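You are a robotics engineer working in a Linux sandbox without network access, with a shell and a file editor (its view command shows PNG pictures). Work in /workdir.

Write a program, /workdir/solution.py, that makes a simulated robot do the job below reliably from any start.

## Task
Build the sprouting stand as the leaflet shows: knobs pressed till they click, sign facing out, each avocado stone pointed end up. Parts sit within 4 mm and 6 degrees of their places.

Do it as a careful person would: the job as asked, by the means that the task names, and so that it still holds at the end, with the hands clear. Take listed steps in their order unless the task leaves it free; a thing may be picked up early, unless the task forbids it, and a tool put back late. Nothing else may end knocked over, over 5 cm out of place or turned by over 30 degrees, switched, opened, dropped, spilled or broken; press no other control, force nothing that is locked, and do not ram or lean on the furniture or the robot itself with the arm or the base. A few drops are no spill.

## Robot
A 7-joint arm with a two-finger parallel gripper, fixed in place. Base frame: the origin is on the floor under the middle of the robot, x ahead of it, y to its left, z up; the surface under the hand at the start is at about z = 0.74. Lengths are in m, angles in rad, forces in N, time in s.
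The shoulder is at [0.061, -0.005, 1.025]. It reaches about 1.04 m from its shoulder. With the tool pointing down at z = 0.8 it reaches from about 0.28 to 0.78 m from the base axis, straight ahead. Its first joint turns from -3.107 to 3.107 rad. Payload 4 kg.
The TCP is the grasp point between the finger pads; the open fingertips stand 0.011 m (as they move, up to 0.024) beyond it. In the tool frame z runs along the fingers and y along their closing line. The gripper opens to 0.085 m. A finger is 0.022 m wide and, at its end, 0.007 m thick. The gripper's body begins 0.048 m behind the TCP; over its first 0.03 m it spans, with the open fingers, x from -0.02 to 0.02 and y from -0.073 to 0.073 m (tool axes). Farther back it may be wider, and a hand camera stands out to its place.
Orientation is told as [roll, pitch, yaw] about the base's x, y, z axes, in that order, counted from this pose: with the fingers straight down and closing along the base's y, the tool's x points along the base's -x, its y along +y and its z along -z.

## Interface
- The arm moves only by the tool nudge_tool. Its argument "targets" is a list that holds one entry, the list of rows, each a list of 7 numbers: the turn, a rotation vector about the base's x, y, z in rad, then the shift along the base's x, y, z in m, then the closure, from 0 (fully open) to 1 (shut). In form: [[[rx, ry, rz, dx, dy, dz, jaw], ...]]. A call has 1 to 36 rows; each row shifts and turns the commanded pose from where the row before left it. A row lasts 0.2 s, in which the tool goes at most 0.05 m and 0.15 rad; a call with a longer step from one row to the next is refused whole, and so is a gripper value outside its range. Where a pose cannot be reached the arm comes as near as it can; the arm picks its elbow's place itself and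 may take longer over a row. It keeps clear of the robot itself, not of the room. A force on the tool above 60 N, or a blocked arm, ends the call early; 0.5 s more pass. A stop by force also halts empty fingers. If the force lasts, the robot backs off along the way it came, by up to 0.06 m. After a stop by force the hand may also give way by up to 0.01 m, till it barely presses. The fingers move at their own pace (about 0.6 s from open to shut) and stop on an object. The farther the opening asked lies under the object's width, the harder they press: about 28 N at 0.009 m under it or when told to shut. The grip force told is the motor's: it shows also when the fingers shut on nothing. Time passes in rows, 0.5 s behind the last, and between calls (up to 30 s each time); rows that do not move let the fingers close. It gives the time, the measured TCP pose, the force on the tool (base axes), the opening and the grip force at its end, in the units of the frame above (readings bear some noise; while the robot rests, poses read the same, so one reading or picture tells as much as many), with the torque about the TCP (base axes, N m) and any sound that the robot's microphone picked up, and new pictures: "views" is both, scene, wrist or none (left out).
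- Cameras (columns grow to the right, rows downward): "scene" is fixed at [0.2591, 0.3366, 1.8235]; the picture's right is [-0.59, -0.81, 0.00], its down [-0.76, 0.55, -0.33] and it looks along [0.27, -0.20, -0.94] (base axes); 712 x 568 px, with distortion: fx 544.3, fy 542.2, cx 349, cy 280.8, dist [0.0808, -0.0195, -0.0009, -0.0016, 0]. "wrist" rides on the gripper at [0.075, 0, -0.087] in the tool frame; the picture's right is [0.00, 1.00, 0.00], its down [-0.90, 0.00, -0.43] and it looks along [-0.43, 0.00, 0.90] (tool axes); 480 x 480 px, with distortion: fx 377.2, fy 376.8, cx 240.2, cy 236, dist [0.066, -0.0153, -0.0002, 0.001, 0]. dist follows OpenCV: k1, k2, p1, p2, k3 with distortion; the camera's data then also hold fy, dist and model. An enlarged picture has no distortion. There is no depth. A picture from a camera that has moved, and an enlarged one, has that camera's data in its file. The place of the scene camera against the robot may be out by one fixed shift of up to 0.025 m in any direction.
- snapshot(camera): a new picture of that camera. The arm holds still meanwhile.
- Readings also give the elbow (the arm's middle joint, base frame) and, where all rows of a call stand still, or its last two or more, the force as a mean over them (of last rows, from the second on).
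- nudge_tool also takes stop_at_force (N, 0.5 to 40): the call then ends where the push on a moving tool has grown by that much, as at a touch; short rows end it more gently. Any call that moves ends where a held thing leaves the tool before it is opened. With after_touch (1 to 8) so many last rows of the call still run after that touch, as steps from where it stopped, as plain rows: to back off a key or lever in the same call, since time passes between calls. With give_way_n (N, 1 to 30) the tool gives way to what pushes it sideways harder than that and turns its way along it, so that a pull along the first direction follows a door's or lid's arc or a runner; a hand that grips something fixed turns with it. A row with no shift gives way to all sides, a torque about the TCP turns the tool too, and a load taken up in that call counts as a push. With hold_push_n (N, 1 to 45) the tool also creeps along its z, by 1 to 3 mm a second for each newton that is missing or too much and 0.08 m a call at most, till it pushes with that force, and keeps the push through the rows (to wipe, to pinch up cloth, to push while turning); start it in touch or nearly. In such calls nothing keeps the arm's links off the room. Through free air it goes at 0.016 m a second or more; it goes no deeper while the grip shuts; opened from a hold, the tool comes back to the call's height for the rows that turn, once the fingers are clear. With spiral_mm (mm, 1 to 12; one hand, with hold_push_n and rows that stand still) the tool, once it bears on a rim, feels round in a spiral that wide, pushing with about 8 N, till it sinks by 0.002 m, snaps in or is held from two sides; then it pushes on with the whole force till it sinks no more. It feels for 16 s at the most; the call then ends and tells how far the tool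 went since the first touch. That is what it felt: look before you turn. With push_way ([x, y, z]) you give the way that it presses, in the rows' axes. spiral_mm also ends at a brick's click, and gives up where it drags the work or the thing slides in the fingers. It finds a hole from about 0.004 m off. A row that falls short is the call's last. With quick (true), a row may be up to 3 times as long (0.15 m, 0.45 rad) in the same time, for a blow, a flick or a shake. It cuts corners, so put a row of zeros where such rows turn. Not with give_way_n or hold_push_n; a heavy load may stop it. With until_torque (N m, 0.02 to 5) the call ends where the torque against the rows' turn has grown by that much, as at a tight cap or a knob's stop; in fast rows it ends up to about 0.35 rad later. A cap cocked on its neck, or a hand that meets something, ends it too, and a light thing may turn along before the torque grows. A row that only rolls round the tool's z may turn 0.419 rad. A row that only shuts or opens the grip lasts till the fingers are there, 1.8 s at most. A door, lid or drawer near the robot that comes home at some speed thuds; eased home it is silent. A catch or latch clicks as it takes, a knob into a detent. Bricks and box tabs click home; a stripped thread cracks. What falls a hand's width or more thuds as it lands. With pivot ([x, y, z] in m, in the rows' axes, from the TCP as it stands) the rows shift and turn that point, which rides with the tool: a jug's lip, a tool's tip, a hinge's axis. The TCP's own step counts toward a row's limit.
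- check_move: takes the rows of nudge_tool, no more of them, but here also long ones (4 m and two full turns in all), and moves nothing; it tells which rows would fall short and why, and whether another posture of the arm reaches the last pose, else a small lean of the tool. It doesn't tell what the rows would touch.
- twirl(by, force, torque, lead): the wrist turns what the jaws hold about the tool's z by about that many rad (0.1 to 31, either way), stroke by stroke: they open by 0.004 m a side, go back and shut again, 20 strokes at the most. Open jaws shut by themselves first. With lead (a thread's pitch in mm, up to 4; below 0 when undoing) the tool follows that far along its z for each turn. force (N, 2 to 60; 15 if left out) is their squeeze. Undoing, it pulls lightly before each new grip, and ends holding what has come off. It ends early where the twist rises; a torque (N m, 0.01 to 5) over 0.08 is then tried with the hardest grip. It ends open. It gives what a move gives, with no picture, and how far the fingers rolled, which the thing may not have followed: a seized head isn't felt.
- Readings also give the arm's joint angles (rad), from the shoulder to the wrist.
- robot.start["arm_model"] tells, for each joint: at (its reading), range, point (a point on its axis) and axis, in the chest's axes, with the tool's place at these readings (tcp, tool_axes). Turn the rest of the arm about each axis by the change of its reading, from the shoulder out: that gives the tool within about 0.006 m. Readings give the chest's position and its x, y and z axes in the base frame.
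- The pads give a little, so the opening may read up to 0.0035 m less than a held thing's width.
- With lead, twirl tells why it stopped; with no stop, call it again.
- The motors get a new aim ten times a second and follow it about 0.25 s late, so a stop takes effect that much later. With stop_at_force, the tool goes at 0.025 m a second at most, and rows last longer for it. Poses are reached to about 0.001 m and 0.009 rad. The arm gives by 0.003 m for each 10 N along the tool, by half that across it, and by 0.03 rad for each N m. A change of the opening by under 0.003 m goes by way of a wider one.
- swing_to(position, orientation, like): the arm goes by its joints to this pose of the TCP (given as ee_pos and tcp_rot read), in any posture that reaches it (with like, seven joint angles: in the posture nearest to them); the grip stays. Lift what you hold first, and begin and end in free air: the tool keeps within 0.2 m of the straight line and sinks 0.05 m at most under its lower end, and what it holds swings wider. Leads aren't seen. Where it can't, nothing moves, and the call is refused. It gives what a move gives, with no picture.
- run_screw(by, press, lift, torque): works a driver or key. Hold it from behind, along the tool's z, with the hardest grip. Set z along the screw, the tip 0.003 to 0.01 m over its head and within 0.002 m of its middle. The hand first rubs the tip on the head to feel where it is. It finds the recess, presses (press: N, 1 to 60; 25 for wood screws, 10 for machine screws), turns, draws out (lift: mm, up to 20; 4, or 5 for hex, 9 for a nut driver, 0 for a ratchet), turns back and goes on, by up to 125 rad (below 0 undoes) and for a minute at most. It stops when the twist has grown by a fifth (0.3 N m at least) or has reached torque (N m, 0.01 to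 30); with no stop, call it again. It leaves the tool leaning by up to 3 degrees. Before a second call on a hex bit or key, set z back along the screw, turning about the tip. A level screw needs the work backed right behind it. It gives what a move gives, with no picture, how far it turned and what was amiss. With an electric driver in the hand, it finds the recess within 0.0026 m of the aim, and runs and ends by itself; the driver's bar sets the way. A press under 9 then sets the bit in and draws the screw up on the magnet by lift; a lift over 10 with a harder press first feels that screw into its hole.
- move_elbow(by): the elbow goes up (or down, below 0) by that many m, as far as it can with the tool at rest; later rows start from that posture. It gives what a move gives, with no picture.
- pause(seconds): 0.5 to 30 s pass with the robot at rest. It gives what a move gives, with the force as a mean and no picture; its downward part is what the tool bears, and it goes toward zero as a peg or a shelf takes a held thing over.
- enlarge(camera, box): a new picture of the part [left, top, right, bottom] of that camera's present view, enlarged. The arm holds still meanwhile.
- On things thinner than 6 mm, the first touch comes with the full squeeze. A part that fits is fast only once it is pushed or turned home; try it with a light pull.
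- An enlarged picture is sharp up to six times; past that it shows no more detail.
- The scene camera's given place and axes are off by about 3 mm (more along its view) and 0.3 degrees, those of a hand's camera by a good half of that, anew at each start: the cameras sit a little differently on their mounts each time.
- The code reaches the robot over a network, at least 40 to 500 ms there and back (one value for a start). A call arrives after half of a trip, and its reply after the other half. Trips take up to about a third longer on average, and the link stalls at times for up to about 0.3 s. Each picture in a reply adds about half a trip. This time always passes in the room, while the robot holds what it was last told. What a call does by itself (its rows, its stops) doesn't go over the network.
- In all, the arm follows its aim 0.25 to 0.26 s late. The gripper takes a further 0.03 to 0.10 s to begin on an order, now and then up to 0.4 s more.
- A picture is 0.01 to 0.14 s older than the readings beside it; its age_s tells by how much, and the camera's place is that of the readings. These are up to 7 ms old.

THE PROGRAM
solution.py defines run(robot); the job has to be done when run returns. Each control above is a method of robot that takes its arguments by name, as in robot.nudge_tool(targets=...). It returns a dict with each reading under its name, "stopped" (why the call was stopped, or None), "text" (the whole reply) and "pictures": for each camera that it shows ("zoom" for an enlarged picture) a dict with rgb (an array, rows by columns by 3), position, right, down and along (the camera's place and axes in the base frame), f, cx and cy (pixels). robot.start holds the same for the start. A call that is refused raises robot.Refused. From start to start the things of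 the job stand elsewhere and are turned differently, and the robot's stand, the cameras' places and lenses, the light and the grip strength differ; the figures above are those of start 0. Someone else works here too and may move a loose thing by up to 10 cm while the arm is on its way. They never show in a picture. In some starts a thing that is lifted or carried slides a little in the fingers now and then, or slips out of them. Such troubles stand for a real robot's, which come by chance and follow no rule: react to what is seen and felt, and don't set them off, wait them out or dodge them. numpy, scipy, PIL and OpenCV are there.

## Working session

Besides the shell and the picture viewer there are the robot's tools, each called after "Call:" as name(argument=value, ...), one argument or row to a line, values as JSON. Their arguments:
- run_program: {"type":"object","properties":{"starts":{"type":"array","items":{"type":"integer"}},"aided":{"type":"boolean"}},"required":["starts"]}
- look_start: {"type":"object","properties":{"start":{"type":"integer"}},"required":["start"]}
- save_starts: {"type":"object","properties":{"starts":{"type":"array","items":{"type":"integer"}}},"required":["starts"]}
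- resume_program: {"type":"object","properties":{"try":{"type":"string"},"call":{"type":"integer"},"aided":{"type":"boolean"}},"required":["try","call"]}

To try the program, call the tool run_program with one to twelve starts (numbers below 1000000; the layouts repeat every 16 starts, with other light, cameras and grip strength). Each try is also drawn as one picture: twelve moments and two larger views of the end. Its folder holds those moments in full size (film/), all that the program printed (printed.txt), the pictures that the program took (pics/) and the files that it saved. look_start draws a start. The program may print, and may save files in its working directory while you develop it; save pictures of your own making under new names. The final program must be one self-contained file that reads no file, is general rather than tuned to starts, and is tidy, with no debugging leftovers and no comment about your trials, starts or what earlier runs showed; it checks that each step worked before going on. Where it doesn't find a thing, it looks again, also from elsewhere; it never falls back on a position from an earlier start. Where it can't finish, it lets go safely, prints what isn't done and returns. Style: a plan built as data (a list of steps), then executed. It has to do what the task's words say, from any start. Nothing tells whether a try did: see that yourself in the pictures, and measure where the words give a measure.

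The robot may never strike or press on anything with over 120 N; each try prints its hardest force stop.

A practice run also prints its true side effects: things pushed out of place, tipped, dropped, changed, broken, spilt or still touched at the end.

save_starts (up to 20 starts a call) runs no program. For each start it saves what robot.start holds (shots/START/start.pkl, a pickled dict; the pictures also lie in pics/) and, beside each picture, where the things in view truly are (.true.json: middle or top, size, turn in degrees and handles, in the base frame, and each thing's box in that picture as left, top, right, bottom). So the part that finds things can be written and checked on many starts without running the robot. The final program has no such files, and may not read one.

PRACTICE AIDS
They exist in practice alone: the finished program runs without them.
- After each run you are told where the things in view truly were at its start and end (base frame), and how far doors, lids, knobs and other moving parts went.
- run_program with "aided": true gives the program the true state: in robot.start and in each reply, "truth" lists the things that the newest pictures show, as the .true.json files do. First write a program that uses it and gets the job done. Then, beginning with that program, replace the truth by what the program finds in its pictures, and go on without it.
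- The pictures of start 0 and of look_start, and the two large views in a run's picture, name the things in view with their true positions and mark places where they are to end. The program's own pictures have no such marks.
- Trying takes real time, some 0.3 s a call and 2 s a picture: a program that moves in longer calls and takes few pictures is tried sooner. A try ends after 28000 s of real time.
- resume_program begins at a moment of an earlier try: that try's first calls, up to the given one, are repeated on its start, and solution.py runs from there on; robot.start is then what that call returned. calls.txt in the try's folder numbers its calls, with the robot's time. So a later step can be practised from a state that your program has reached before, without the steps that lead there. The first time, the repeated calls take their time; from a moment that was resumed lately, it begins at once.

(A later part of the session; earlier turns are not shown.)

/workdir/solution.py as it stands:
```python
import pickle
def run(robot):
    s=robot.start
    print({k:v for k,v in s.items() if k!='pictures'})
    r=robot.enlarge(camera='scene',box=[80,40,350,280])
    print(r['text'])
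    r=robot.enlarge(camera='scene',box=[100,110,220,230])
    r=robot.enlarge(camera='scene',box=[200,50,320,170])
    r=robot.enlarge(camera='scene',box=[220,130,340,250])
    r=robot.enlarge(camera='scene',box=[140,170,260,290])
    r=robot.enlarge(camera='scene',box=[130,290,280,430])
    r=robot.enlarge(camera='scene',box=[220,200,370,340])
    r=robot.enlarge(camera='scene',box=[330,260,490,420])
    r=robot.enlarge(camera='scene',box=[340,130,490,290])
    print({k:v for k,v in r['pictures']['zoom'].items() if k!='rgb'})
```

View /workdir/pics/m0.png

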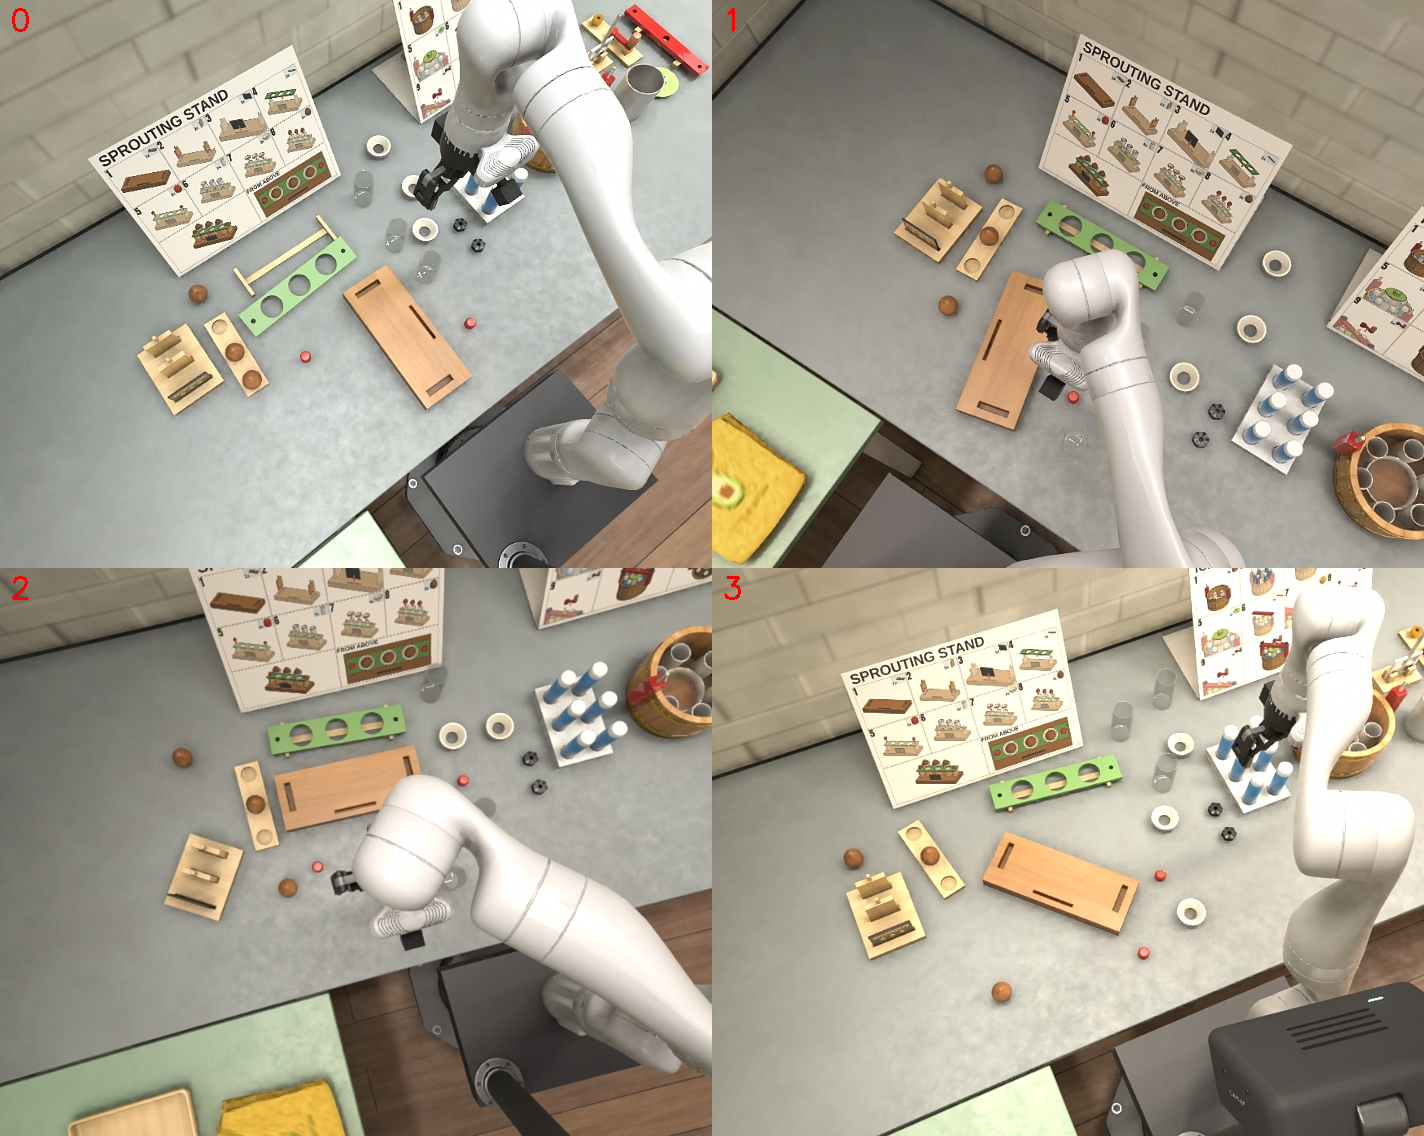

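View /workdir/pics/m1.png

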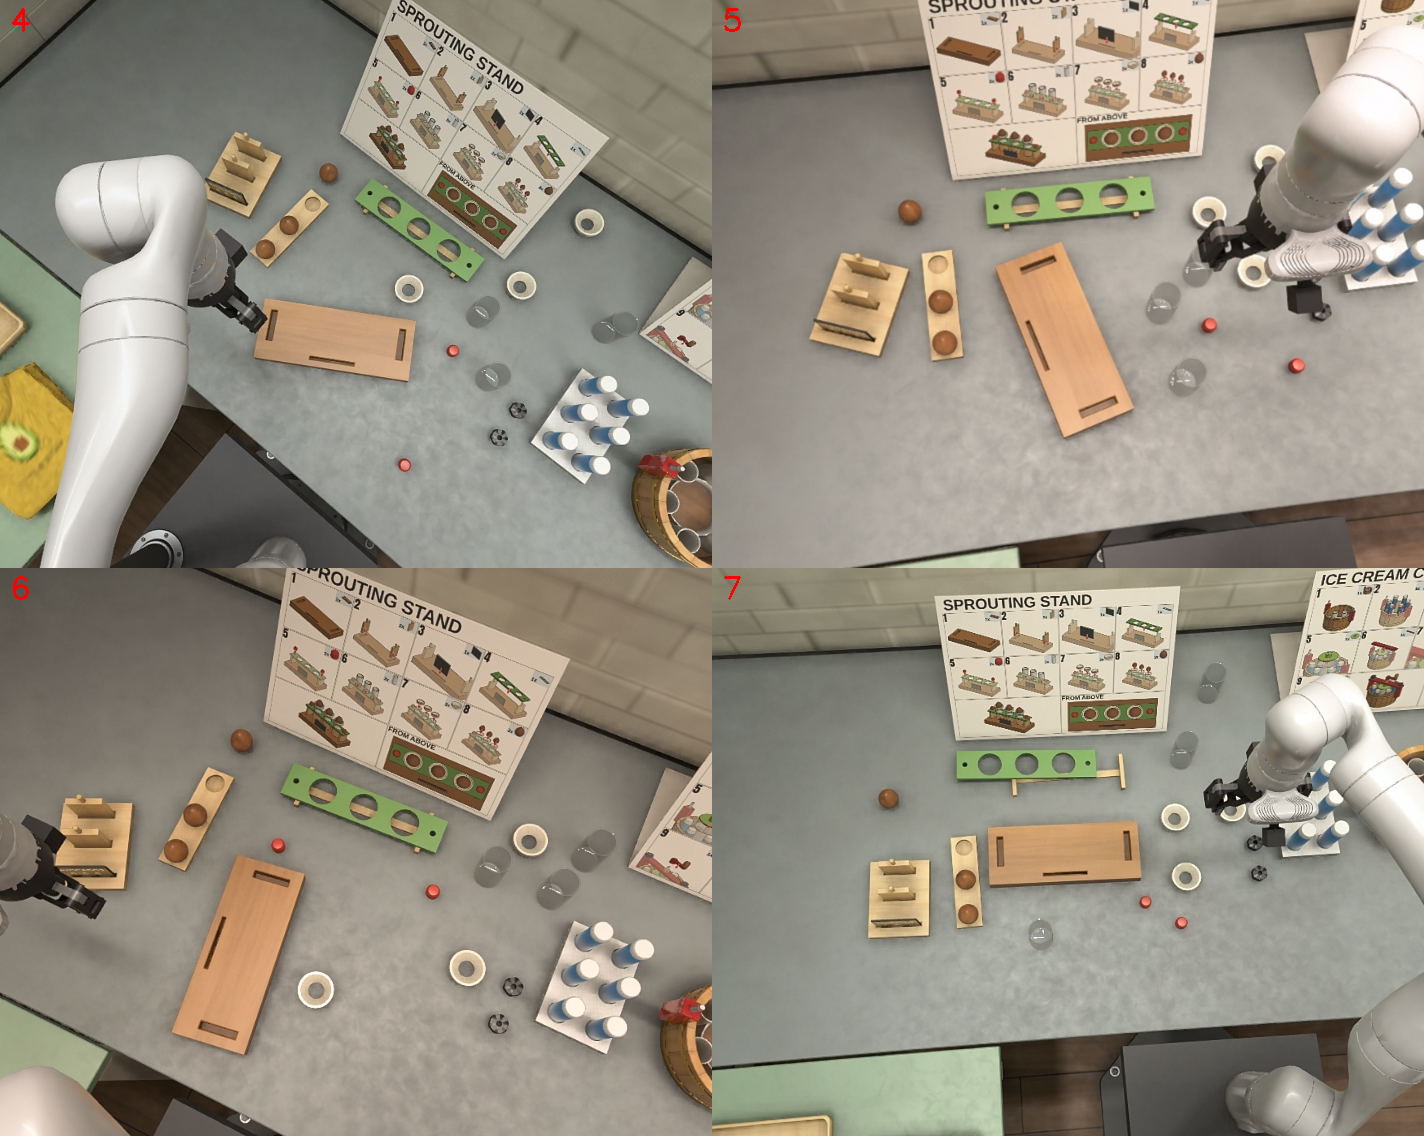

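View /workdir/pics/m2.png

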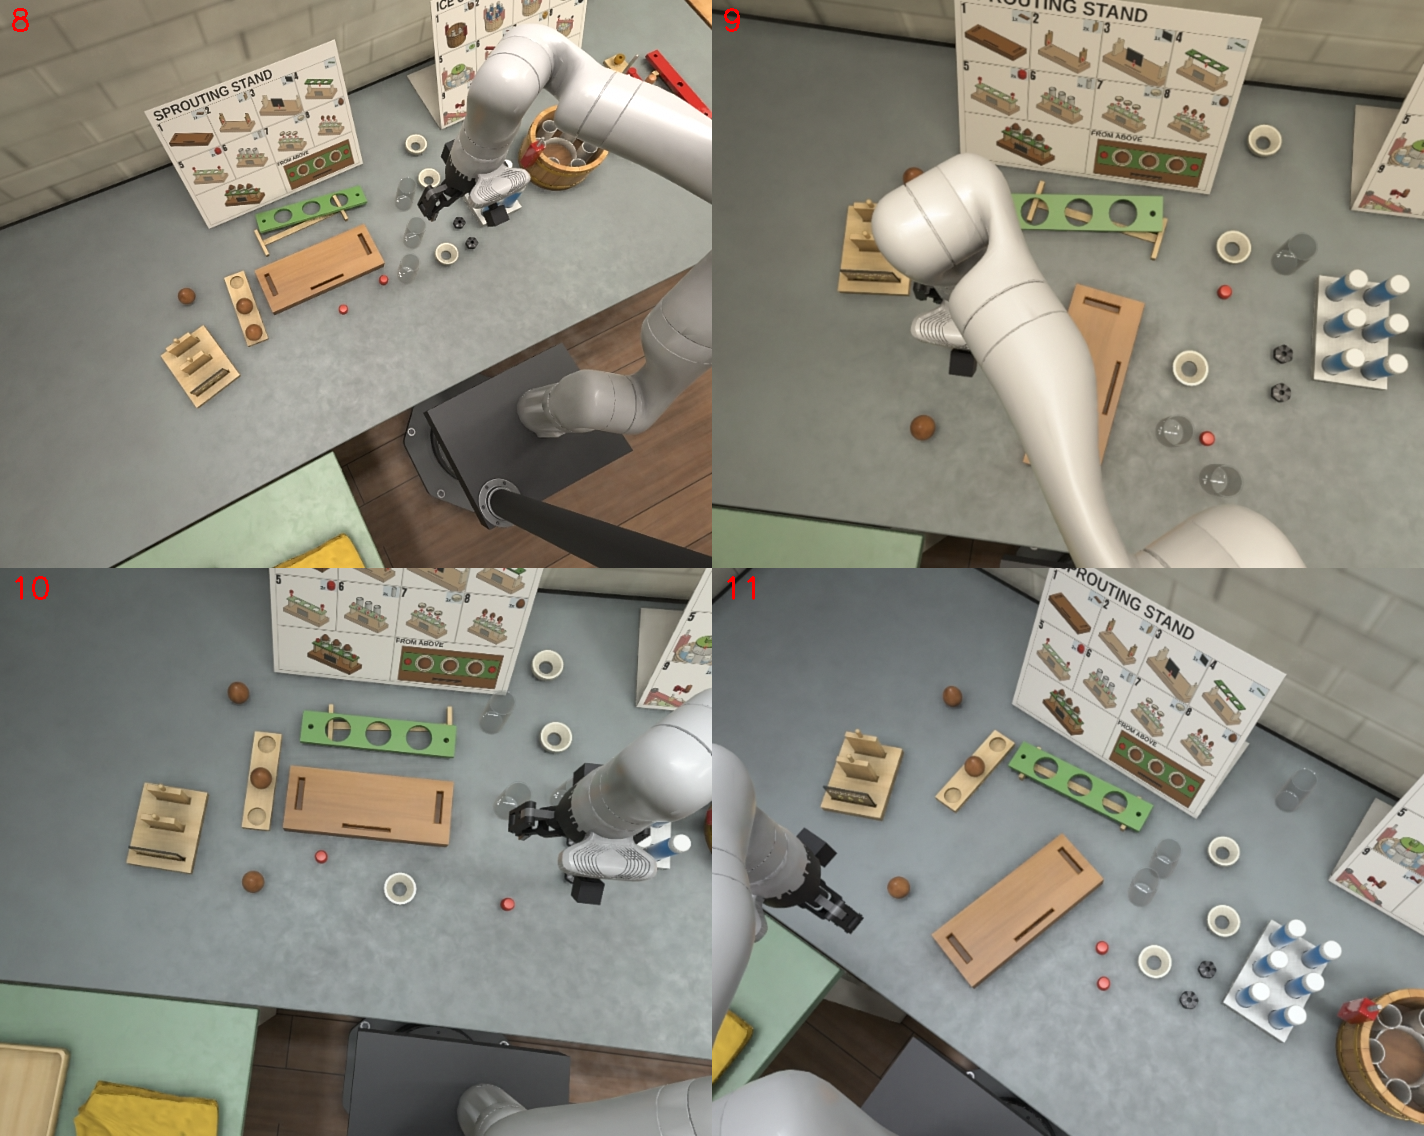

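View /workdir/pics/m3.png

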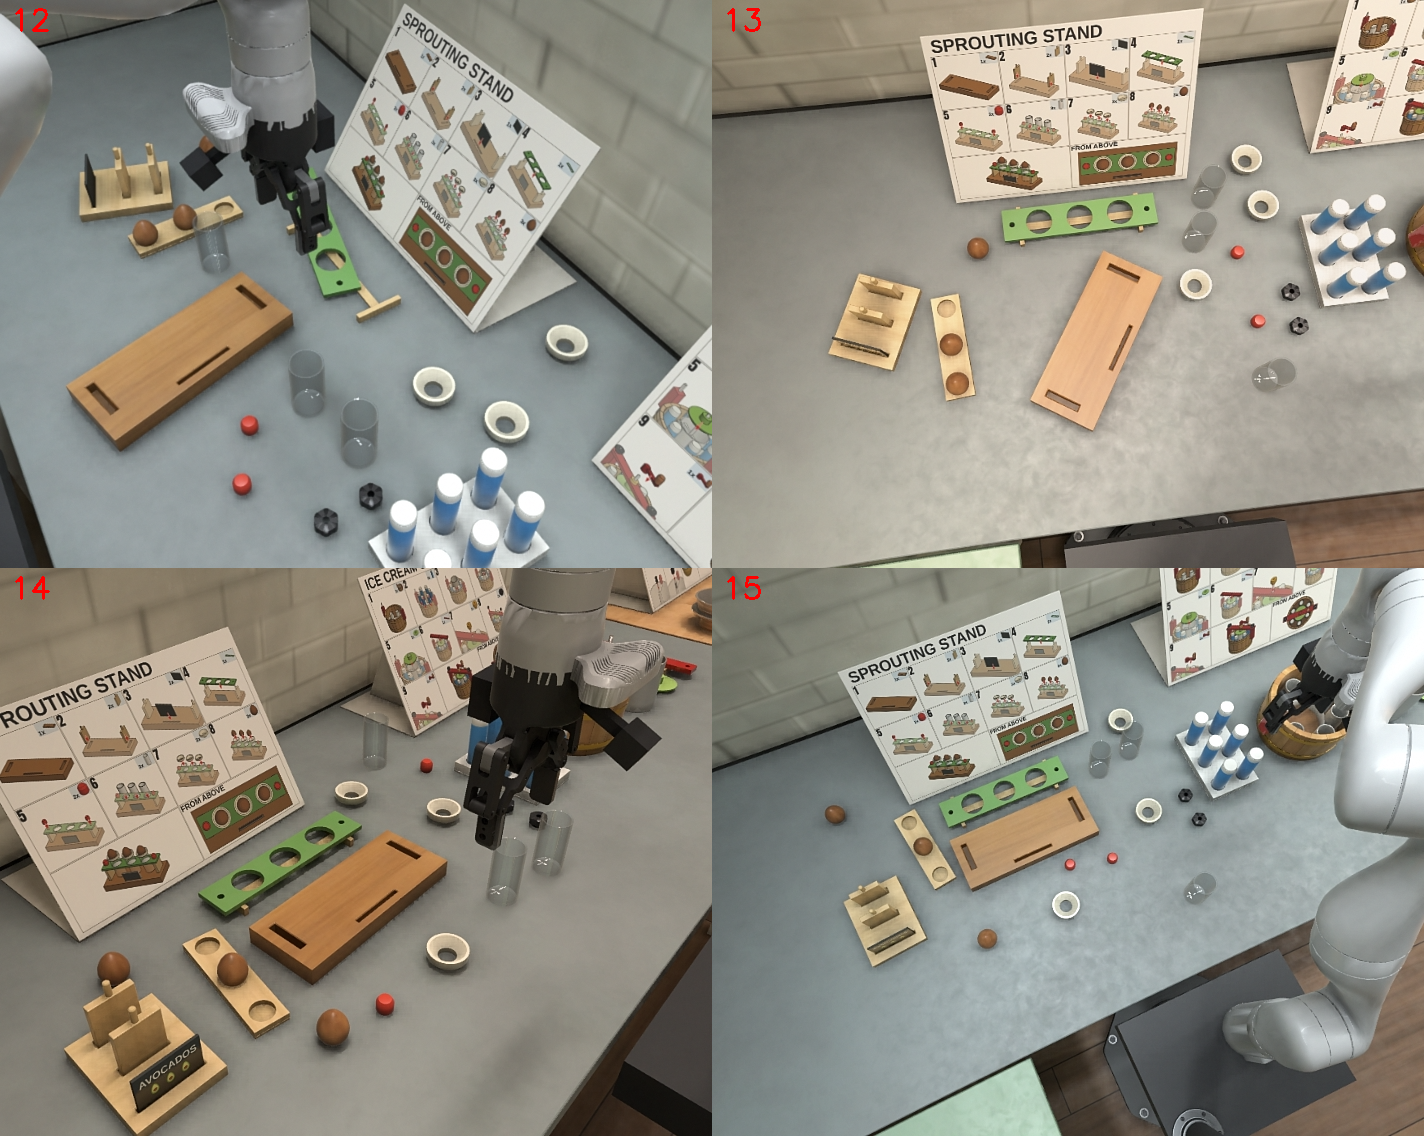

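```bash
cd /workdir; cat > tools_dump.py <<'E'
import pickle,json,sys,numpy as np,cv2
for s in range(16):
    d=pickle.load(open(f'shots/{s}/start.pkl','rb'))
    t=json.load(open(f'shots/{s}/pics/000_scene.true.json'))['things']
    print('S',s,np.round(d['ee_pos'],2),np.round(d['joint angles'],1),'cam',np.round(d['pictures']['scene']['position'],2))
    o={}
    for x in t:
        n=x['name'].split()[-1]
        o.setdefault(n,[]).append('(%d,%d%s%s)'%(x['centre'][0]*1000,x['centre'][1]*1000,',%d'%x['yaw'] if n in('base','board','sign','deck') else '', ' T%d'%x['tilt'] if x['tilt'] else ''))
    print('   ',' '.join(k+''.join(v) for k,v in o.items()))
E
python3 tools_dump.py; python3 -c "
import cv2,scipy,numpy,sys;print(cv2.__version__,scipy.__version__,numpy.__version__,sys.version)"; pip list 2>/dev/null | head -30
```

```text
S 0 [ 0.49 -0.04  1.09] [ 0.3  0.3  0.6  1.4 -0.2  1.5 -2.9] cam [0.26 0.34 1.82]
    base(396,79,-1) board(606,478,0)(656,478,0) sign(554,478,-90) deck(611,192,-86 T14) beaker(475,-39)(571,-29)(700,-39) collar(554,-99)(651,-145)(780,-144) stone(500,378)(566,376)(715,371) knob(338,-44)(478,268)
S 1 [0.46 0.01 1.04] [-0.8  0.8 -1.7  1.6  0.8  1.7  2.3] cam [ 0.19 -0.13  2.14]
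    base(467,156,-167) board(608,428,-2)(658,426,-2) sign(556,429,-92) deck(735,128,-89) beaker(384,-34)(599,-31)(702,-84) collar(592,-139)(741,-199)(884,-178) stone(470,306)(629,321)(747,392) knob(508,-17)(451,13)
S 2 [0.35 0.29 1.08] [ 0.7  0.3 -0.1  1.5  0.   1.4  2.3] cam [0.32 0.34 1.8 ]
    base(553,292,-92) board(459,610,-33)(501,583,-33) sign(415,639,-123) deck(677,287,-95) beaker(329,155)(708,82)(437,68) collar(404,273)(604,66)(598,-29) stone(394,460)(570,480)(699,597) knob(420,394)(513,70)
S 3 [ 0.45 -0.16  1.09] [-0.   0.3  0.5  1.4 -0.1  1.5 -2.6] cam [-0.01  0.41  2.15]
    base(490,185,-135) board(561,520,1)(611,521,1) sign(509,519,-89) deck(701,109,-96) beaker(620,-98)(808,-187)(768,-69) collar(539,-64)(337,-23)(685,-172) stone(330,368)(639,403)(693,542) knob(300,95)(431,-3)
S 4 [0.33 0.28 1.08] [ 0.7  0.2 -0.1  1.5  0.   1.4  2.3] cam [0.31 0.02 1.81]
    base(415,165,-60) board(558,523,14)(607,535,14) sign(508,510,-76) deck(685,175,-90) beaker(533,-96)(619,-16)(740,-214) collar(900,-74)(715,-44)(578,117) stone(467,380)(533,376)(669,387) knob(319,-68)(535,-17)
S 5 [0.46 0.02 1.07] [-0.8  0.7 -1.6  1.5  0.7  1.7  2.4] cam [0.22 0.28 1.81]
    base(469,234,-165) board(566,537,-21)(612,518,-21) sign(518,556,-111) deck(694,192,-92) beaker(548,8)(379,62)(495,77) collar(536,-81)(645,-30)(724,-148) stone(482,412)(548,413)(708,450) knob(460,5)(381,-113)
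S 6 [0.34 0.4  1.01] [ 1.   0.5  0.   1.4 -0.   1.3  2.2] cam [ 0.29 -0.    1.84]
    base(392,225,-171) board(445,520,25)(490,541,25) sign(398,498,-65) deck(685,156,-87) beaker(761,-199)(680,-172)(670,-70) collar(516,-97)(388,96)(748,-109) stone(489,393)(555,395)(706,392) knob(605,-2)(569,254)
S 7 [0.5  0.02 1.05] [-0.6  0.6 -1.1  1.4  0.5  1.5  2.7] cam [0.12 0.34 2.15]
    base(522,295,-91) board(461,606,-2)(511,605,-2) sign(409,608,-92) deck(709,355,-92 T3) beaker(366,349)(706,50)(843,-20) collar(591,-33)(580,76)(462,69) stone(418,479)(484,482)(656,623) knob(420,149)(376,87)
S 8 [0.46 0.06 1.07] [-0.6  0.4 -1.1  1.5  0.4  1.5  2.6] cam [0.19 0.41 1.82]
    base(560,287,-91) board(472,620,13)(521,631,13) sign(421,608,-77) deck(714,239,-98 T16) beaker(533,53)(632,24)(459,109) collar(461,0)(658,-62)(760,-79) stone(484,486)(550,481)(632,590) knob(447,281)(470,164)
S 9 [0.48 0.26 1.03] [ 0.3  0.5 -0.4  1.3  0.2  1.4  2.4] cam [0.32 0.16 1.83]
    base(435,129,-8) board(600,487,5)(650,492,5) sign(549,482,-85) deck(706,176,-84 T12) beaker(318,-81)(673,-166)(377,-9) collar(682,-79)(477,-29)(875,-115) stone(331,362)(541,311)(725,451) knob(607,-73)(375,-65)
S 10 [ 0.46 -0.    1.06] [ 2.2 -0.7  1.4  1.6  0.7  1.6  2.4] cam [0.28 0.25 1.84]
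    base(541,239,-90) board(469,579,-3)(519,576,-3) sign(417,582,-93) deck(674,236,90) beaker(723,37)(591,-96)(569,0) collar(835,-52)(404,171)(701,-75) stone(388,420)(570,430)(723,491) knob(445,311)(398,-13)
S 11 [0.25 0.35 1.02] [ 1.1  0.2 -0.   1.6  0.   1.2  2.1] cam [ 0.26 -0.02  1.79]
    base(429,197,-16) board(470,581,23)(516,601,23) sign(422,560,-67) deck(680,241,-85) beaker(874,-87)(635,36)(570,40) collar(481,-42)(606,-101)(716,-40) stone(341,389)(600,421)(698,548) knob(404,9)(452,43)
S 12 [0.54 0.09 1.02] [-0.4  0.6 -1.   1.3  0.5  1.4  2.6] cam [ 0.28 -0.44  1.55]
    base(417,181,14) board(467,554,-18)(515,539,-18) sign(418,570,-108) deck(689,303,-104 T3) beaker(540,-61)(524,328)(522,34) collar(717,-124)(671,-34)(867,-69) stone(452,423)(518,425)(627,576) knob(399,-27)(441,40)
S 13 [ 0.38 -0.35  1.03] [-0.8  0.4  0.   1.4 -0.   1.3 -2.3] cam [0.27 0.19 1.8 ]
    base(480,119,-33) board(560,486,-22)(606,467,-22) sign(512,506,-112) deck(700,120,-90) beaker(380,-147)(636,-76)(716,-107) collar(552,-61)(682,-205)(775,-194) stone(434,357)(499,362)(665,304) knob(477,-154)(603,-146)
S 14 [0.3  0.29 1.05] [ 0.8  0.2 -0.1  1.6  0.   1.3  2.3] cam [0.08 0.81 1.42]
    base(550,225,-90) board(554,568,-3)(604,565,-3) sign(502,571,-93) deck(682,226,-92) beaker(775,-91)(409,69)(394,-30) collar(397,219)(729,25)(584,-36) stone(423,407)(570,426)(682,517) knob(405,336)(691,-135)
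S 15 [ 0.49 -0.24  1.02] [-0.1  0.5  0.6  1.4 -0.3  1.4 -2.4] cam [0.2  0.33 1.81]
    base(571,227,-89) board(530,542,5)(580,546,5) sign(479,538,-85) deck(685,225,-90) beaker(324,-37)(656,18)(668,-61) collar(519,-32)(408,209)(738,-74) stone(410,375)(637,422)(778,561) knob(459,81)(482,166)
4.12.0 1.16.1 2.3.5 3.13.15 (main, Aug  5 2026, 12:25:43) [GCC 15.3.0]
```

```bash
mkdir -p /workdir/dev; cd /workdir; cat > dev/x0.py <<'E'
import numpy as np, pickle, time
from scipy.spatial.transform import Rotation as Rot
R0=np.diag([-1.,1,-1])
def rv(v): return Rot.from_rotvec(v).as_matrix()
def Rz(a): return rv([0,0,a])
def toolR(yaw,tilt=0,roll=0): return Rz(yaw)@rv([0,tilt,0])@rv([roll,0,0])@R0
def rpy(R): return Rot.from_matrix(R@R0).as_euler('xyz').tolist()
class A:
    def __init__(s,robot): s.r=robot; s.upd(robot.start); s.jaw=0; s.log=[]
    def upd(s,r):
        s.last=r
        if 'ee_pos' in r:
            s.p=np.array(r['ee_pos']); s.R=Rot.from_euler('xyz',r['tcp_rot']).as_matrix()@R0
        return r
    def rows(s,p,R,jaw,step=0.045,turn=0.14):
        d=np.array(p)-s.p; w=Rot.from_matrix(R@s.R.T).as_rotvec()
        n=max(1,int(np.ceil(max(np.linalg.norm(d)/step,np.linalg.norm(w)/turn))))
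        return [[*(w/n),*(d/n),jaw]]*n
    def go(s,p,R=None,jaw=None,step=0.045,hold=0,**k):
        R=s.R if R is None else R
        s.jaw=s.jaw if jaw is None else jaw
        rows=s.rows(p,R,s.jaw,step)+[[0]*6+[s.jaw]]*hold
        r=s.upd(s.r.nudge_tool(targets=[[list(map(float,x)) for x in rows]],**k))
        print('go',np.round(p,4),'err',np.round((s.p-p)*1000,1),np.round(Rot.from_matrix(s.R@R.T).as_rotvec(),3),r['stopped'],'F',r['wrist_force'],'w',r['grip_width'],'q',np.round(r['joint angles'],2),r['clock'])
        return r
    def swing(s,p,R,like=None):
        k={} if like is None else dict(like=like)
        r=s.upd(s.r.swing_to(position=list(map(float,p)),orientation=rpy(R),**k))
        print('swing',r['text'])
        return r
E
cat > dev/e1.py <<'E'
def run(robot):
    a=A(robot); log=[]
    def shot(box=None):
        r=robot.snapshot(camera='wrist') if box is None else robot.enlarge(camera='wrist',box=box)
        log.append((a.last['ee_pos'],a.last['tcp_rot'],a.last['joint angles'],{k:v for k,v in list(r['pictures'].values())[0].items() if k!='rgb'}))
        return r
    a.swing([0.5,0.22,1.05],toolR(np.pi),like=[0.4,0.3,0,1.4,0,1.4,0])
    r=shot(); print(r.keys(),r['text'])
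    r=shot([120,120,360,360]); print(r.keys(),r['text'])
    print(robot.check_move(targets=[[[0,0,0,0.3,0,0,0],[0,0,0,0.1,0,0,0]]]))
    c=np.array([0.55,0.225,0.77])
    cam=np.array([0.075,0,-0.087]); al=np.array([-0.4313,0,0.9023])
    for yaw,tilt,d in [(np.pi,0.44,0.33),(np.pi,0.0,0.33),(np.pi+1.2,0.2,0.33),(np.pi+2.4,0.2,0.33),(np.pi+.3,0.7,0.33),(np.pi-1.2,0.2,0.33),(np.pi-2.0,0.2,0.33)]:
        R=toolR(yaw,tilt); p=c-R@(cam+al*d)
        a.go(p,R,hold=2); shot(); shot([0,0,480,480])
    robot.snapshot(camera='scene')
    pickle.dump(log,open('log.pkl','wb'))
E
cat dev/x0.py dev/e1.py > solution.py
```

```text
(no output)
```

Call:
run_program(
  starts=[14],
)

```text
start 14: the program ran to its end; ended at 32 s after 26 calls; force stops 0; side effects: none; picture: runs/003_start14/film.png
truly, at the start (base frame, m): slotted oak base middle [0.55, 0.225, 0.755], turned -90.0 degrees; end board middle [0.554, 0.568, 0.79], turned -3.0 degrees; end board middle [0.604, 0.565, 0.79], turned -3.0 degrees; chalk sign middle [0.502, 0.571, 0.774], turned -93.0 degrees; holed deck middle [0.682, 0.226, 0.758], turned -92.0 degrees; clear beaker middle [0.775, -0.091, 0.786], turned -104.0 degrees; sprouting collar middle [0.397, 0.219, 0.75], turned -79.0 degrees; avocado stone middle [0.423, 0.407, 0.763], turned -17.0 degrees; clear beaker middle [0.409, 0.069, 0.786], turned 137.0 degrees; sprouting collar middle [0.729, 0.025, 0.75], turned -57.0 degrees; avocado stone middle [0.57, 0.426, 0.767], turned -101.0 degrees; clear beaker middle [0.394, -0.03, 0.786], turned -113.0 degrees; sprouting collar middle [0.584, -0.036, 0.75], turned 15.0 degrees; avocado stone middle [0.682, 0.517, 0.763], turned 133.0 degrees; wooden knob middle [0.405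, 0.336, 0.75], turned -126.0 degrees; wooden knob middle [0.691, -0.135, 0.75], turned -93.0 degrees
truly, at the end (base frame, m): slotted oak base middle [0.55, 0.225, 0.755], turned -90.0 degrees; end board middle [0.554, 0.568, 0.79], turned -3.0 degrees; end board middle [0.604, 0.565, 0.79], turned -3.0 degrees; chalk sign middle [0.502, 0.571, 0.774], turned -93.0 degrees; holed deck middle [0.682, 0.226, 0.758], turned -92.0 degrees; clear beaker middle [0.775, -0.091, 0.786], turned -104.0 degrees; sprouting collar middle [0.397, 0.219, 0.75], turned -79.0 degrees; avocado stone middle [0.423, 0.407, 0.763], turned -17.0 degrees; clear beaker middle [0.409, 0.069, 0.786], turned 137.0 degrees; sprouting collar middle [0.729, 0.025, 0.75], turned -57.0 degrees; avocado stone middle [0.57, 0.426, 0.767], turned -101.0 degrees; clear beaker middle [0.394, -0.03, 0.786], turned -113.0 degrees; sprouting collar middle [0.584, -0.036, 0.75], turned 15.0 degrees; avocado stone middle [0.682, 0.517, 0.763], turned 133.0 degrees; wooden knob middle [0.405, 0.336, 0.75], turned -126.0 degrees; wooden knob middle [0.691, -0.135, 0.75], turned -93.0 degrees
swing clock: 8.4
ee_pos: [0.5001, 0.2196, 1.0502]
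tcp_rot: [0.0, 0.0, 3.14]
wrist_force: [-0.1, -0.3, -0.1]
ft_torque: [0.0, -0.01, 0.01]
grip_width: 0.0853
grasp_force: 0.1
joint angles: [0.658, 0.449, 0.326, 1.279, -0.141, 1.436, -0.346]
elbow: [0.2116, 0.1064, 1.4032]
chest position: [-0.0001, 0.0002, 1.0248]
chest axes: [[1.0, 0.0, 0.0], [0.0, 1.0, 0.0], [0.0, 0.0, 1.0]]
dict_keys(['stopped', 'text', 'taken', 'pictures']) taken
dict_keys(['stopped', 'text', '2.01 times; it has an f, cx and cy of its own', 'pictures']) 2.01 times; it has an f, cx and cy of its own
{'stopped': None, 'text': 'would fall short: row 1, 2 (row 1: joint 4 at its end (1 is at the shoulder); short by 0.125 m and 0.0 rad; no clear posture reaches the last pose from here)', 'would fall short': 'row 1, 2 (row 1: joint 4 at its end (1 is at the shoulder); short by 0.125 m and 0.0 rad; no clear posture reaches the last pose from here)', 'pictures': {}}
go [0.5211 0.225  0.9894] err [ 1.  -0.2  0.3] [-0.004  0.004 -0.002] None F [-0.9, -0.1, -0.2] w 0.0853 q [ 0.91  0.32  0.41  1.79  0.16  0.69 -0.64] 10.7
go [0.6173 0.225  0.9808] err [-1.6  0.3 -1.4] [ 0.003 -0.004  0.002] None F [0.4, -1.0, -0.7] w 0.0853 q [ 0.49  0.75  0.26  0.97 -0.18  1.44 -0.28] 12.9
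go [0.5587 0.2475 0.9899] err [1.5 2.5 1.9] [ 0.    -0.002  0.   ] None F [-0.6, -0.7, 0.4] w 0.0853 q [ 0.32  0.54 -0.1   1.33 -0.1   1.13  0.83] 16.1
go [0.5322 0.2413 0.9899] err [-0.8 -1.2 -0.9] [-0.003 -0.003  0.004] None F [0.4, 0.8, 0.3] w 0.0853 q [ 0.18  0.66 -0.37  1.17  0.04  1.42  1.91] 19.4
go [0.4695 0.2001 0.9746] err [ 0.7 -0.1  1.6] [ 0.007 -0.003 -0.004] None F [-0.1, -0.7, 0.0] w 0.0853 q [ 1.46  0.15  1.01  2.31  0.04  0.06 -0.24] 24.6
go [0.5587 0.2025 0.9899] err [-0.9 -0.8 -0.3] [ 0.004 -0.001 -0.   ] None F [0.2, 0.5, 0.1] w 0.0853 q [ 1.03  0.78  1.12  1.25 -0.5   1.43 -1.22] 28.4
go [0.54   0.2031 0.9899] err [ 0.9  0.  -1.3] [-0.004  0.005  0.006] None F [-0.1, -0.6, 0.2] w 0.0853 q [ 0.98  0.9   1.25  1.13 -0.65  1.69 -1.93] 31.0
```

```bash
cd /workdir; ls runs/003_start14 runs/003_start14/pics | tr '\n' ' '; cat > dev/mont.py <<'E'
import sys,cv2,numpy as np
def mont(files,out,cols=4,w=None):
    ims=[cv2.imread(f) if isinstance(f,str) else f for f in files]
    if w: ims=[cv2.resize(i,(w,int(i.shape[0]*w/i.shape[1])),interpolation=cv2.INTER_AREA) for i in ims]
    H=max(i.shape[0] for i in ims); W=max(i.shape[1] for i in ims)
    rows=-(-len(ims)//cols); o=np.zeros((rows*H,cols*W,3),np.uint8)
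    for k,i in enumerate(ims):
        o[k//cols*H:k//cols*H+i.shape[0],k%cols*W:k%cols*W+i.shape[1]]=i
        if isinstance(files[k],str): cv2.putText(o,files[k].split('/')[-1][:-4],(k%cols*W+3,k//cols*H+14),0,0.45,(0,0,255),1)
    cv2.imwrite(out,o)
if __name__=='__main__':
    mont(sys.argv[4:],sys.argv[1],int(sys.argv[2]),int(sys.argv[3]))
E
python3 dev/mont.py pics/a.png 3 0 runs/003_start14/pics/00[1357]_wrist.png runs/003_start14/pics/0{09,11,13,15}_wrist.png runs/003_start14/pics/002_zoom.png
python3 - <<'E'
import pickle,numpy as np
from scipy.spatial.transform import Rotation as Rot
np.set_printoptions(precision=4,suppress=True,linewidth=150)
R0=np.diag([-1.,1,-1])
for p,r,q,c in pickle.load(open('/workdir/runs/003_start14/log.pkl','rb'))[::2]:
    R=Rot.from_euler('xyz',r).as_matrix()@R0
    print(R.T@(c['position']-p),R.T@c['right'],R.T@c['along'],c['f'],c['cx'],c['cy'],c['age_s'])
E
```

```text
runs/003_start14: calls.txt film film.png log.pkl pics printed.txt solution.py  runs/003_start14/pics: 000_scene.json 000_scene.png 000_wrist.json 000_wrist.png 003_wrist.json 003_wrist.png 004_zoom.json 004_zoom.png 007_wrist.json 007_wrist.png 008_zoom.json 008_zoom.png 010_wrist.json 010_wrist.png 011_zoom.json 011_zoom.png 014_wrist.json 014_wrist.png 015_zoom.json 015_zoom.png 017_wrist.json 017_wrist.png 018_zoom.json 018_zoom.png 021_wrist.json 021_wrist.png 022_zoom.json 022_zoom.png 024_wrist.json 024_wrist.png 025_zoom.json 025_zoom.png 028_wrist.json 028_wrist.png 029_zoom.json 029_zoom.png 030_scene.json 030_scene.png [ 0.0748 -0.0007 -0.0872] [-0.0016  1.      0.0026] [-0.4314 -0.003   0.9021] 377.2 240.2 236.0 0.078
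[ 0.0748 -0.0008 -0.0876] [-0.001   1.      0.0016] [-0.4296 -0.0018  0.9031] 377.2 240.2 236.0 0.107
[ 0.0749 -0.0008 -0.0871] [-0.0018  1.      0.0027] [-0.432  -0.0032  0.9019] 377.2 240.2 236.0 0.103
[ 0.0756 -0.0003 -0.087 ] [-0.0016  1.      0.0012] [-0.4299 -0.0017  0.9028] 377.2 240.2 236.0 0.078
[ 0.0758  0.0007 -0.087 ] [-0.0016  1.     -0.0006] [-0.4286 -0.0001  0.9034] 377.2 240.2 236.0 0.086
[ 0.0749 -0.0008 -0.0871] [-0.002   0.9999  0.0007] [-0.4307 -0.0016  0.9025] 377.2 240.2 236.0 0.092
[ 0.0744 -0.0002 -0.0876] [-0.0015  1.      0.0002] [-0.4326 -0.0008  0.9016] 377.2 240.2 236.0 0.097
[ 0.0743  0.0007 -0.0872] [ 0.0001  1.     -0.0012] [-0.4325  0.0011  0.9016] 377.2 240.2 236.0 0.099[ WARN:0@0.090] global loadsave.cpp:275 findDecoder imread_('runs/003_start14/pics/009_wrist.png'): can't open/read file: check file path/integrity
[ WARN:0@0.090] global loadsave.cpp:275 findDecoder imread_('runs/003_start14/pics/011_wrist.png'): can't open/read file: check file path/integrity
[ WARN:0@0.090] global loadsave.cpp:275 findDecoder imread_('runs/003_start14/pics/013_wrist.png'): can't open/read file: check file path/integrity
[ WARN:0@0.091] global loadsave.cpp:275 findDecoder imread_('runs/003_start14/pics/015_wrist.png'): can't open/read file: check file path/integrity
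[ WARN:0@0.091] global loadsave.cpp:275 findDecoder imread_('runs/003_start14/pics/002_zoom.png'): can't open/read file: check file path/integrity
Traceback (most recent call last):
  File "/workdir/dev/mont.py", line 12, in <module>
    mont(sys.argv[4:],sys.argv[1],int(sys.argv[2]),int(sys.argv[3]))
    ~~~~^^^^^^^^^^^^^^^^^^^^^^^^^^^^^^^^^^^^^^^^^^^^^^^^^^^^^^^^^^^^
  File "/workdir/dev/mont.py", line 5, in mont
    H=max(i.shape[0] for i in ims); W=max(i.shape[1] for i in ims)
  File "/workdir/dev/mont.py", line 5, in <genexpr>
    H=max(i.shape[0] for i in ims); W=max(i.shape[1] for i in ims)
          ^^^^^^^
AttributeError: 'NoneType' object has no attribute 'shape'
```

View /workdir/pics/a.png

```text
The path /workdir/pics/a.png does not exist. Please provide a valid path.
```

```bash
cd /workdir; python3 dev/mont.py pics/a.png 3 0 runs/003_start14/pics/0{03,07,10,14,17,21,24,28}_wrist.png runs/003_start14/pics/004_zoom.png
```

```text
(no output)
```

View /workdir/pics/a.png

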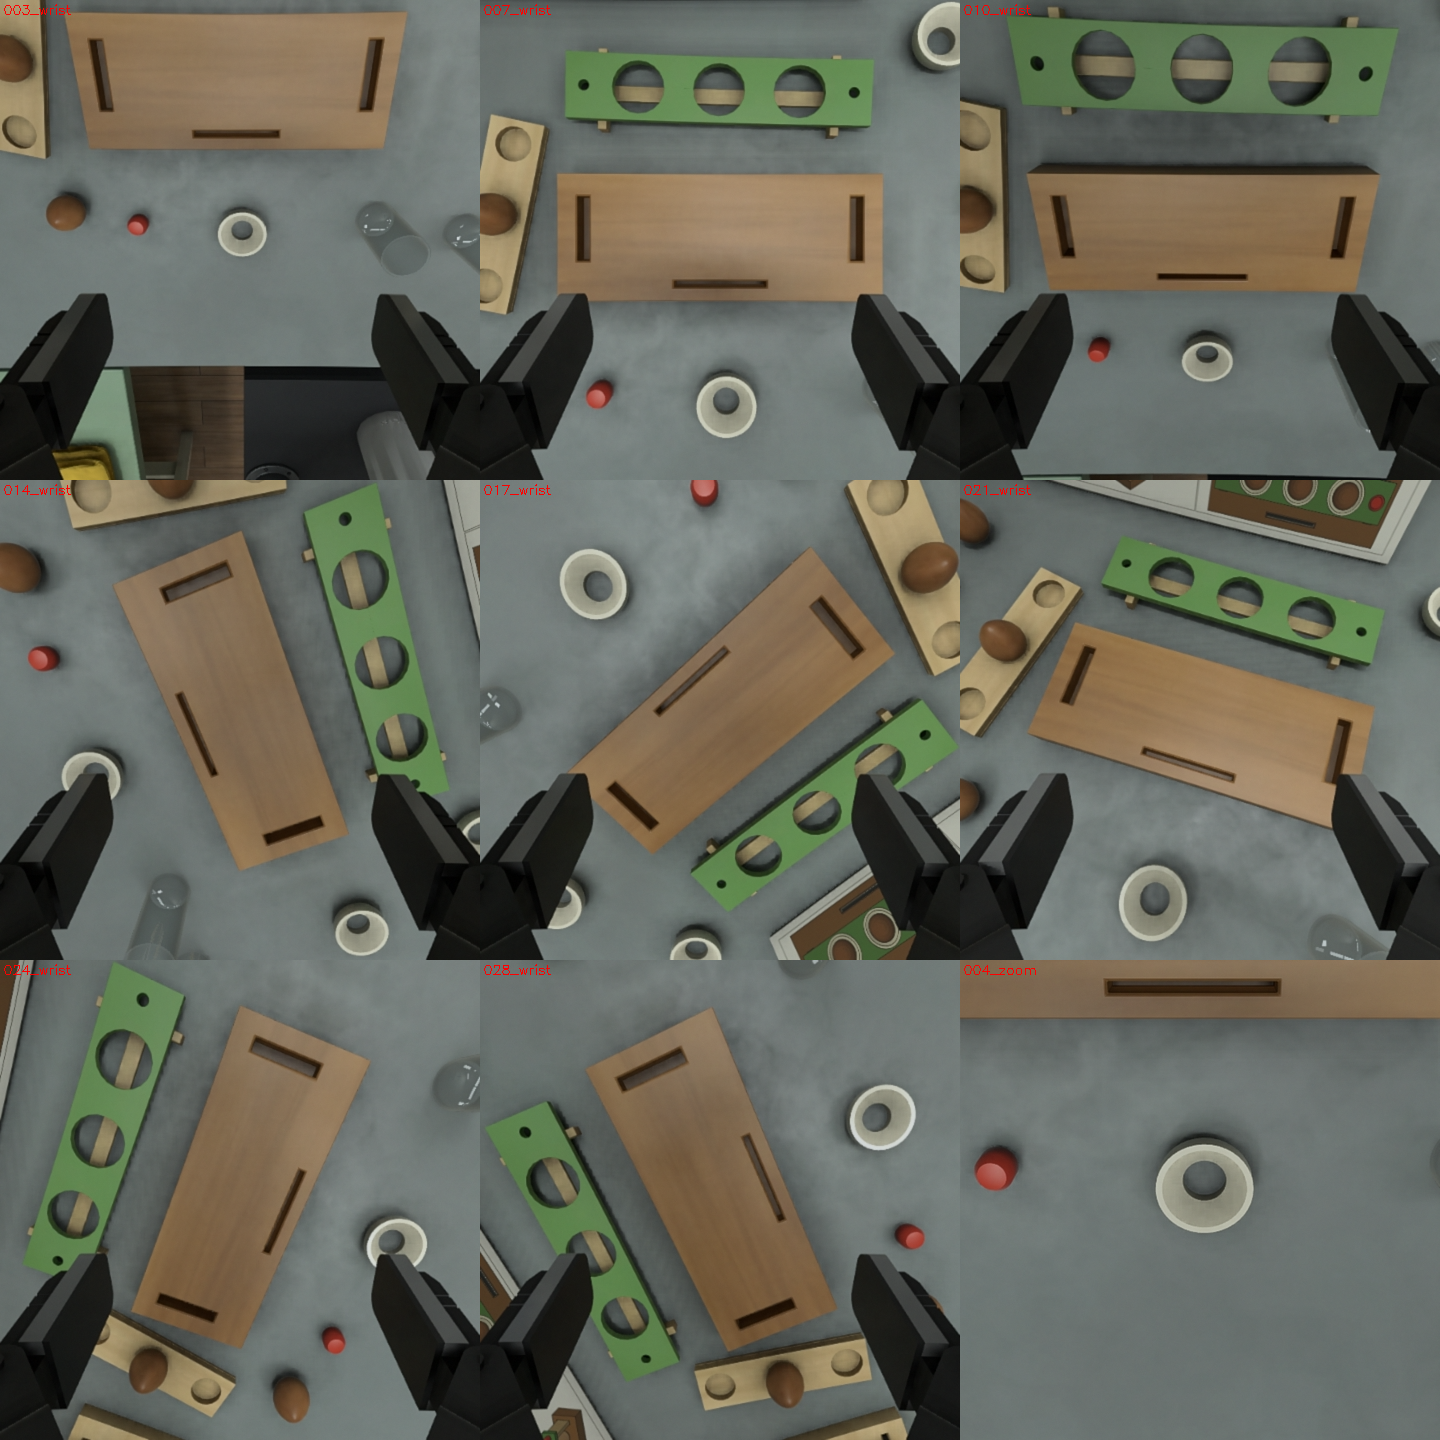

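```bash
cd /workdir; cat > dev/e2.py <<'E'
def run(robot):
    a=A(robot); log=[]
    cam=np.array([0.075,0,-0.087]); al=np.array([-0.4313,0,0.9023])
    def shot(tag,box=None,camera='wrist'):
        r=robot.snapshot(camera=camera) if box is None else robot.enlarge(camera=camera,box=box)
        log.append((tag,a.last['ee_pos'],a.last['tcp_rot'],a.last['joint angles'],list(r['pictures'].values())[0]))
        return r
    def rest():
        for i in range(2):
            r=a.upd(robot.pause(seconds=0.5)); print('   ',r['ee_pos'],r['tcp_rot'],r['clock'])
    def view(tag,c,yaw,tilt,d,box=None,like=None):
        R=toolR(yaw,tilt); p=np.array(c)-R@(cam+al*d)
        if a.p[2]<0.98: a.go(a.p*[1,1,0]+[0,0,1.0])
        a.go([p[0],p[1],max(p[2],1.0)],R)
        a.go(p,R); rest(); shot(tag,box)
    a.swing([0.5,0.22,1.05],toolR(np.pi),like=[0.4,0.3,0,1.4,0,1.4,0])
    c=[0.55,0.225,0.77]
    for yaw,tilt,d in [(np.pi,0.44,0.33),(np.pi,0.0,0.33),(np.pi+1.2,0.2,0.33),(np.pi+2.4,0.2,0.33),(np.pi+.3,0.7,0.33),(np.pi-1.2,0.2,0.33),(np.pi-2.0,0.2,0.33),(np.pi,0.44,0.45)]:
        view('base',c,yaw,tilt,d)
    B=[140,140,340,340]
    view('slot',[0.55,0.345,0.77],np.pi,0.44,0.25,B)
    view('slot',[0.55,0.345,0.77],np.pi+1.57,0.0,0.25,B)
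    view('sslot',[0.508,0.225,0.77],np.pi,0.44,0.25,B)
    view('deck',[0.682,0.226,0.762],np.pi,0.44,0.35)
    view('deckh',[0.682,0.326,0.762],np.pi,0.44,0.25,B)
    for tag,c in [('board',[0.555,0.568,0.79])]:
        view(tag,c,np.pi,0.9,0.3,[110,110,370,370])
        view(tag,c,np.pi+1.57,0.9,0.3,[110,110,370,370])
        view(tag,c,np.pi+0.7,0.5,0.3,[110,110,370,370])
    B=[180,180,300,300]
    for tag,c in [('stone',[0.423,0.407,0.763]),('knob',[0.405,0.336,0.75]),('collar',[0.397,0.219,0.75]),('beaker',[0.409,0.069,0.786])]:
        if tag=='beaker': B=[140,140,340,340]
        view(tag,c,np.pi,-0.4,0.25,B)
        if tag=='stone': shot('hand',None,'scene')
        view(tag,c,np.pi,0.3,0.25,B)
    pickle.dump(log,open('log.pkl','wb'))
E
cat dev/x0.py dev/e2.py > solution.py
```

```text
(no output)
```

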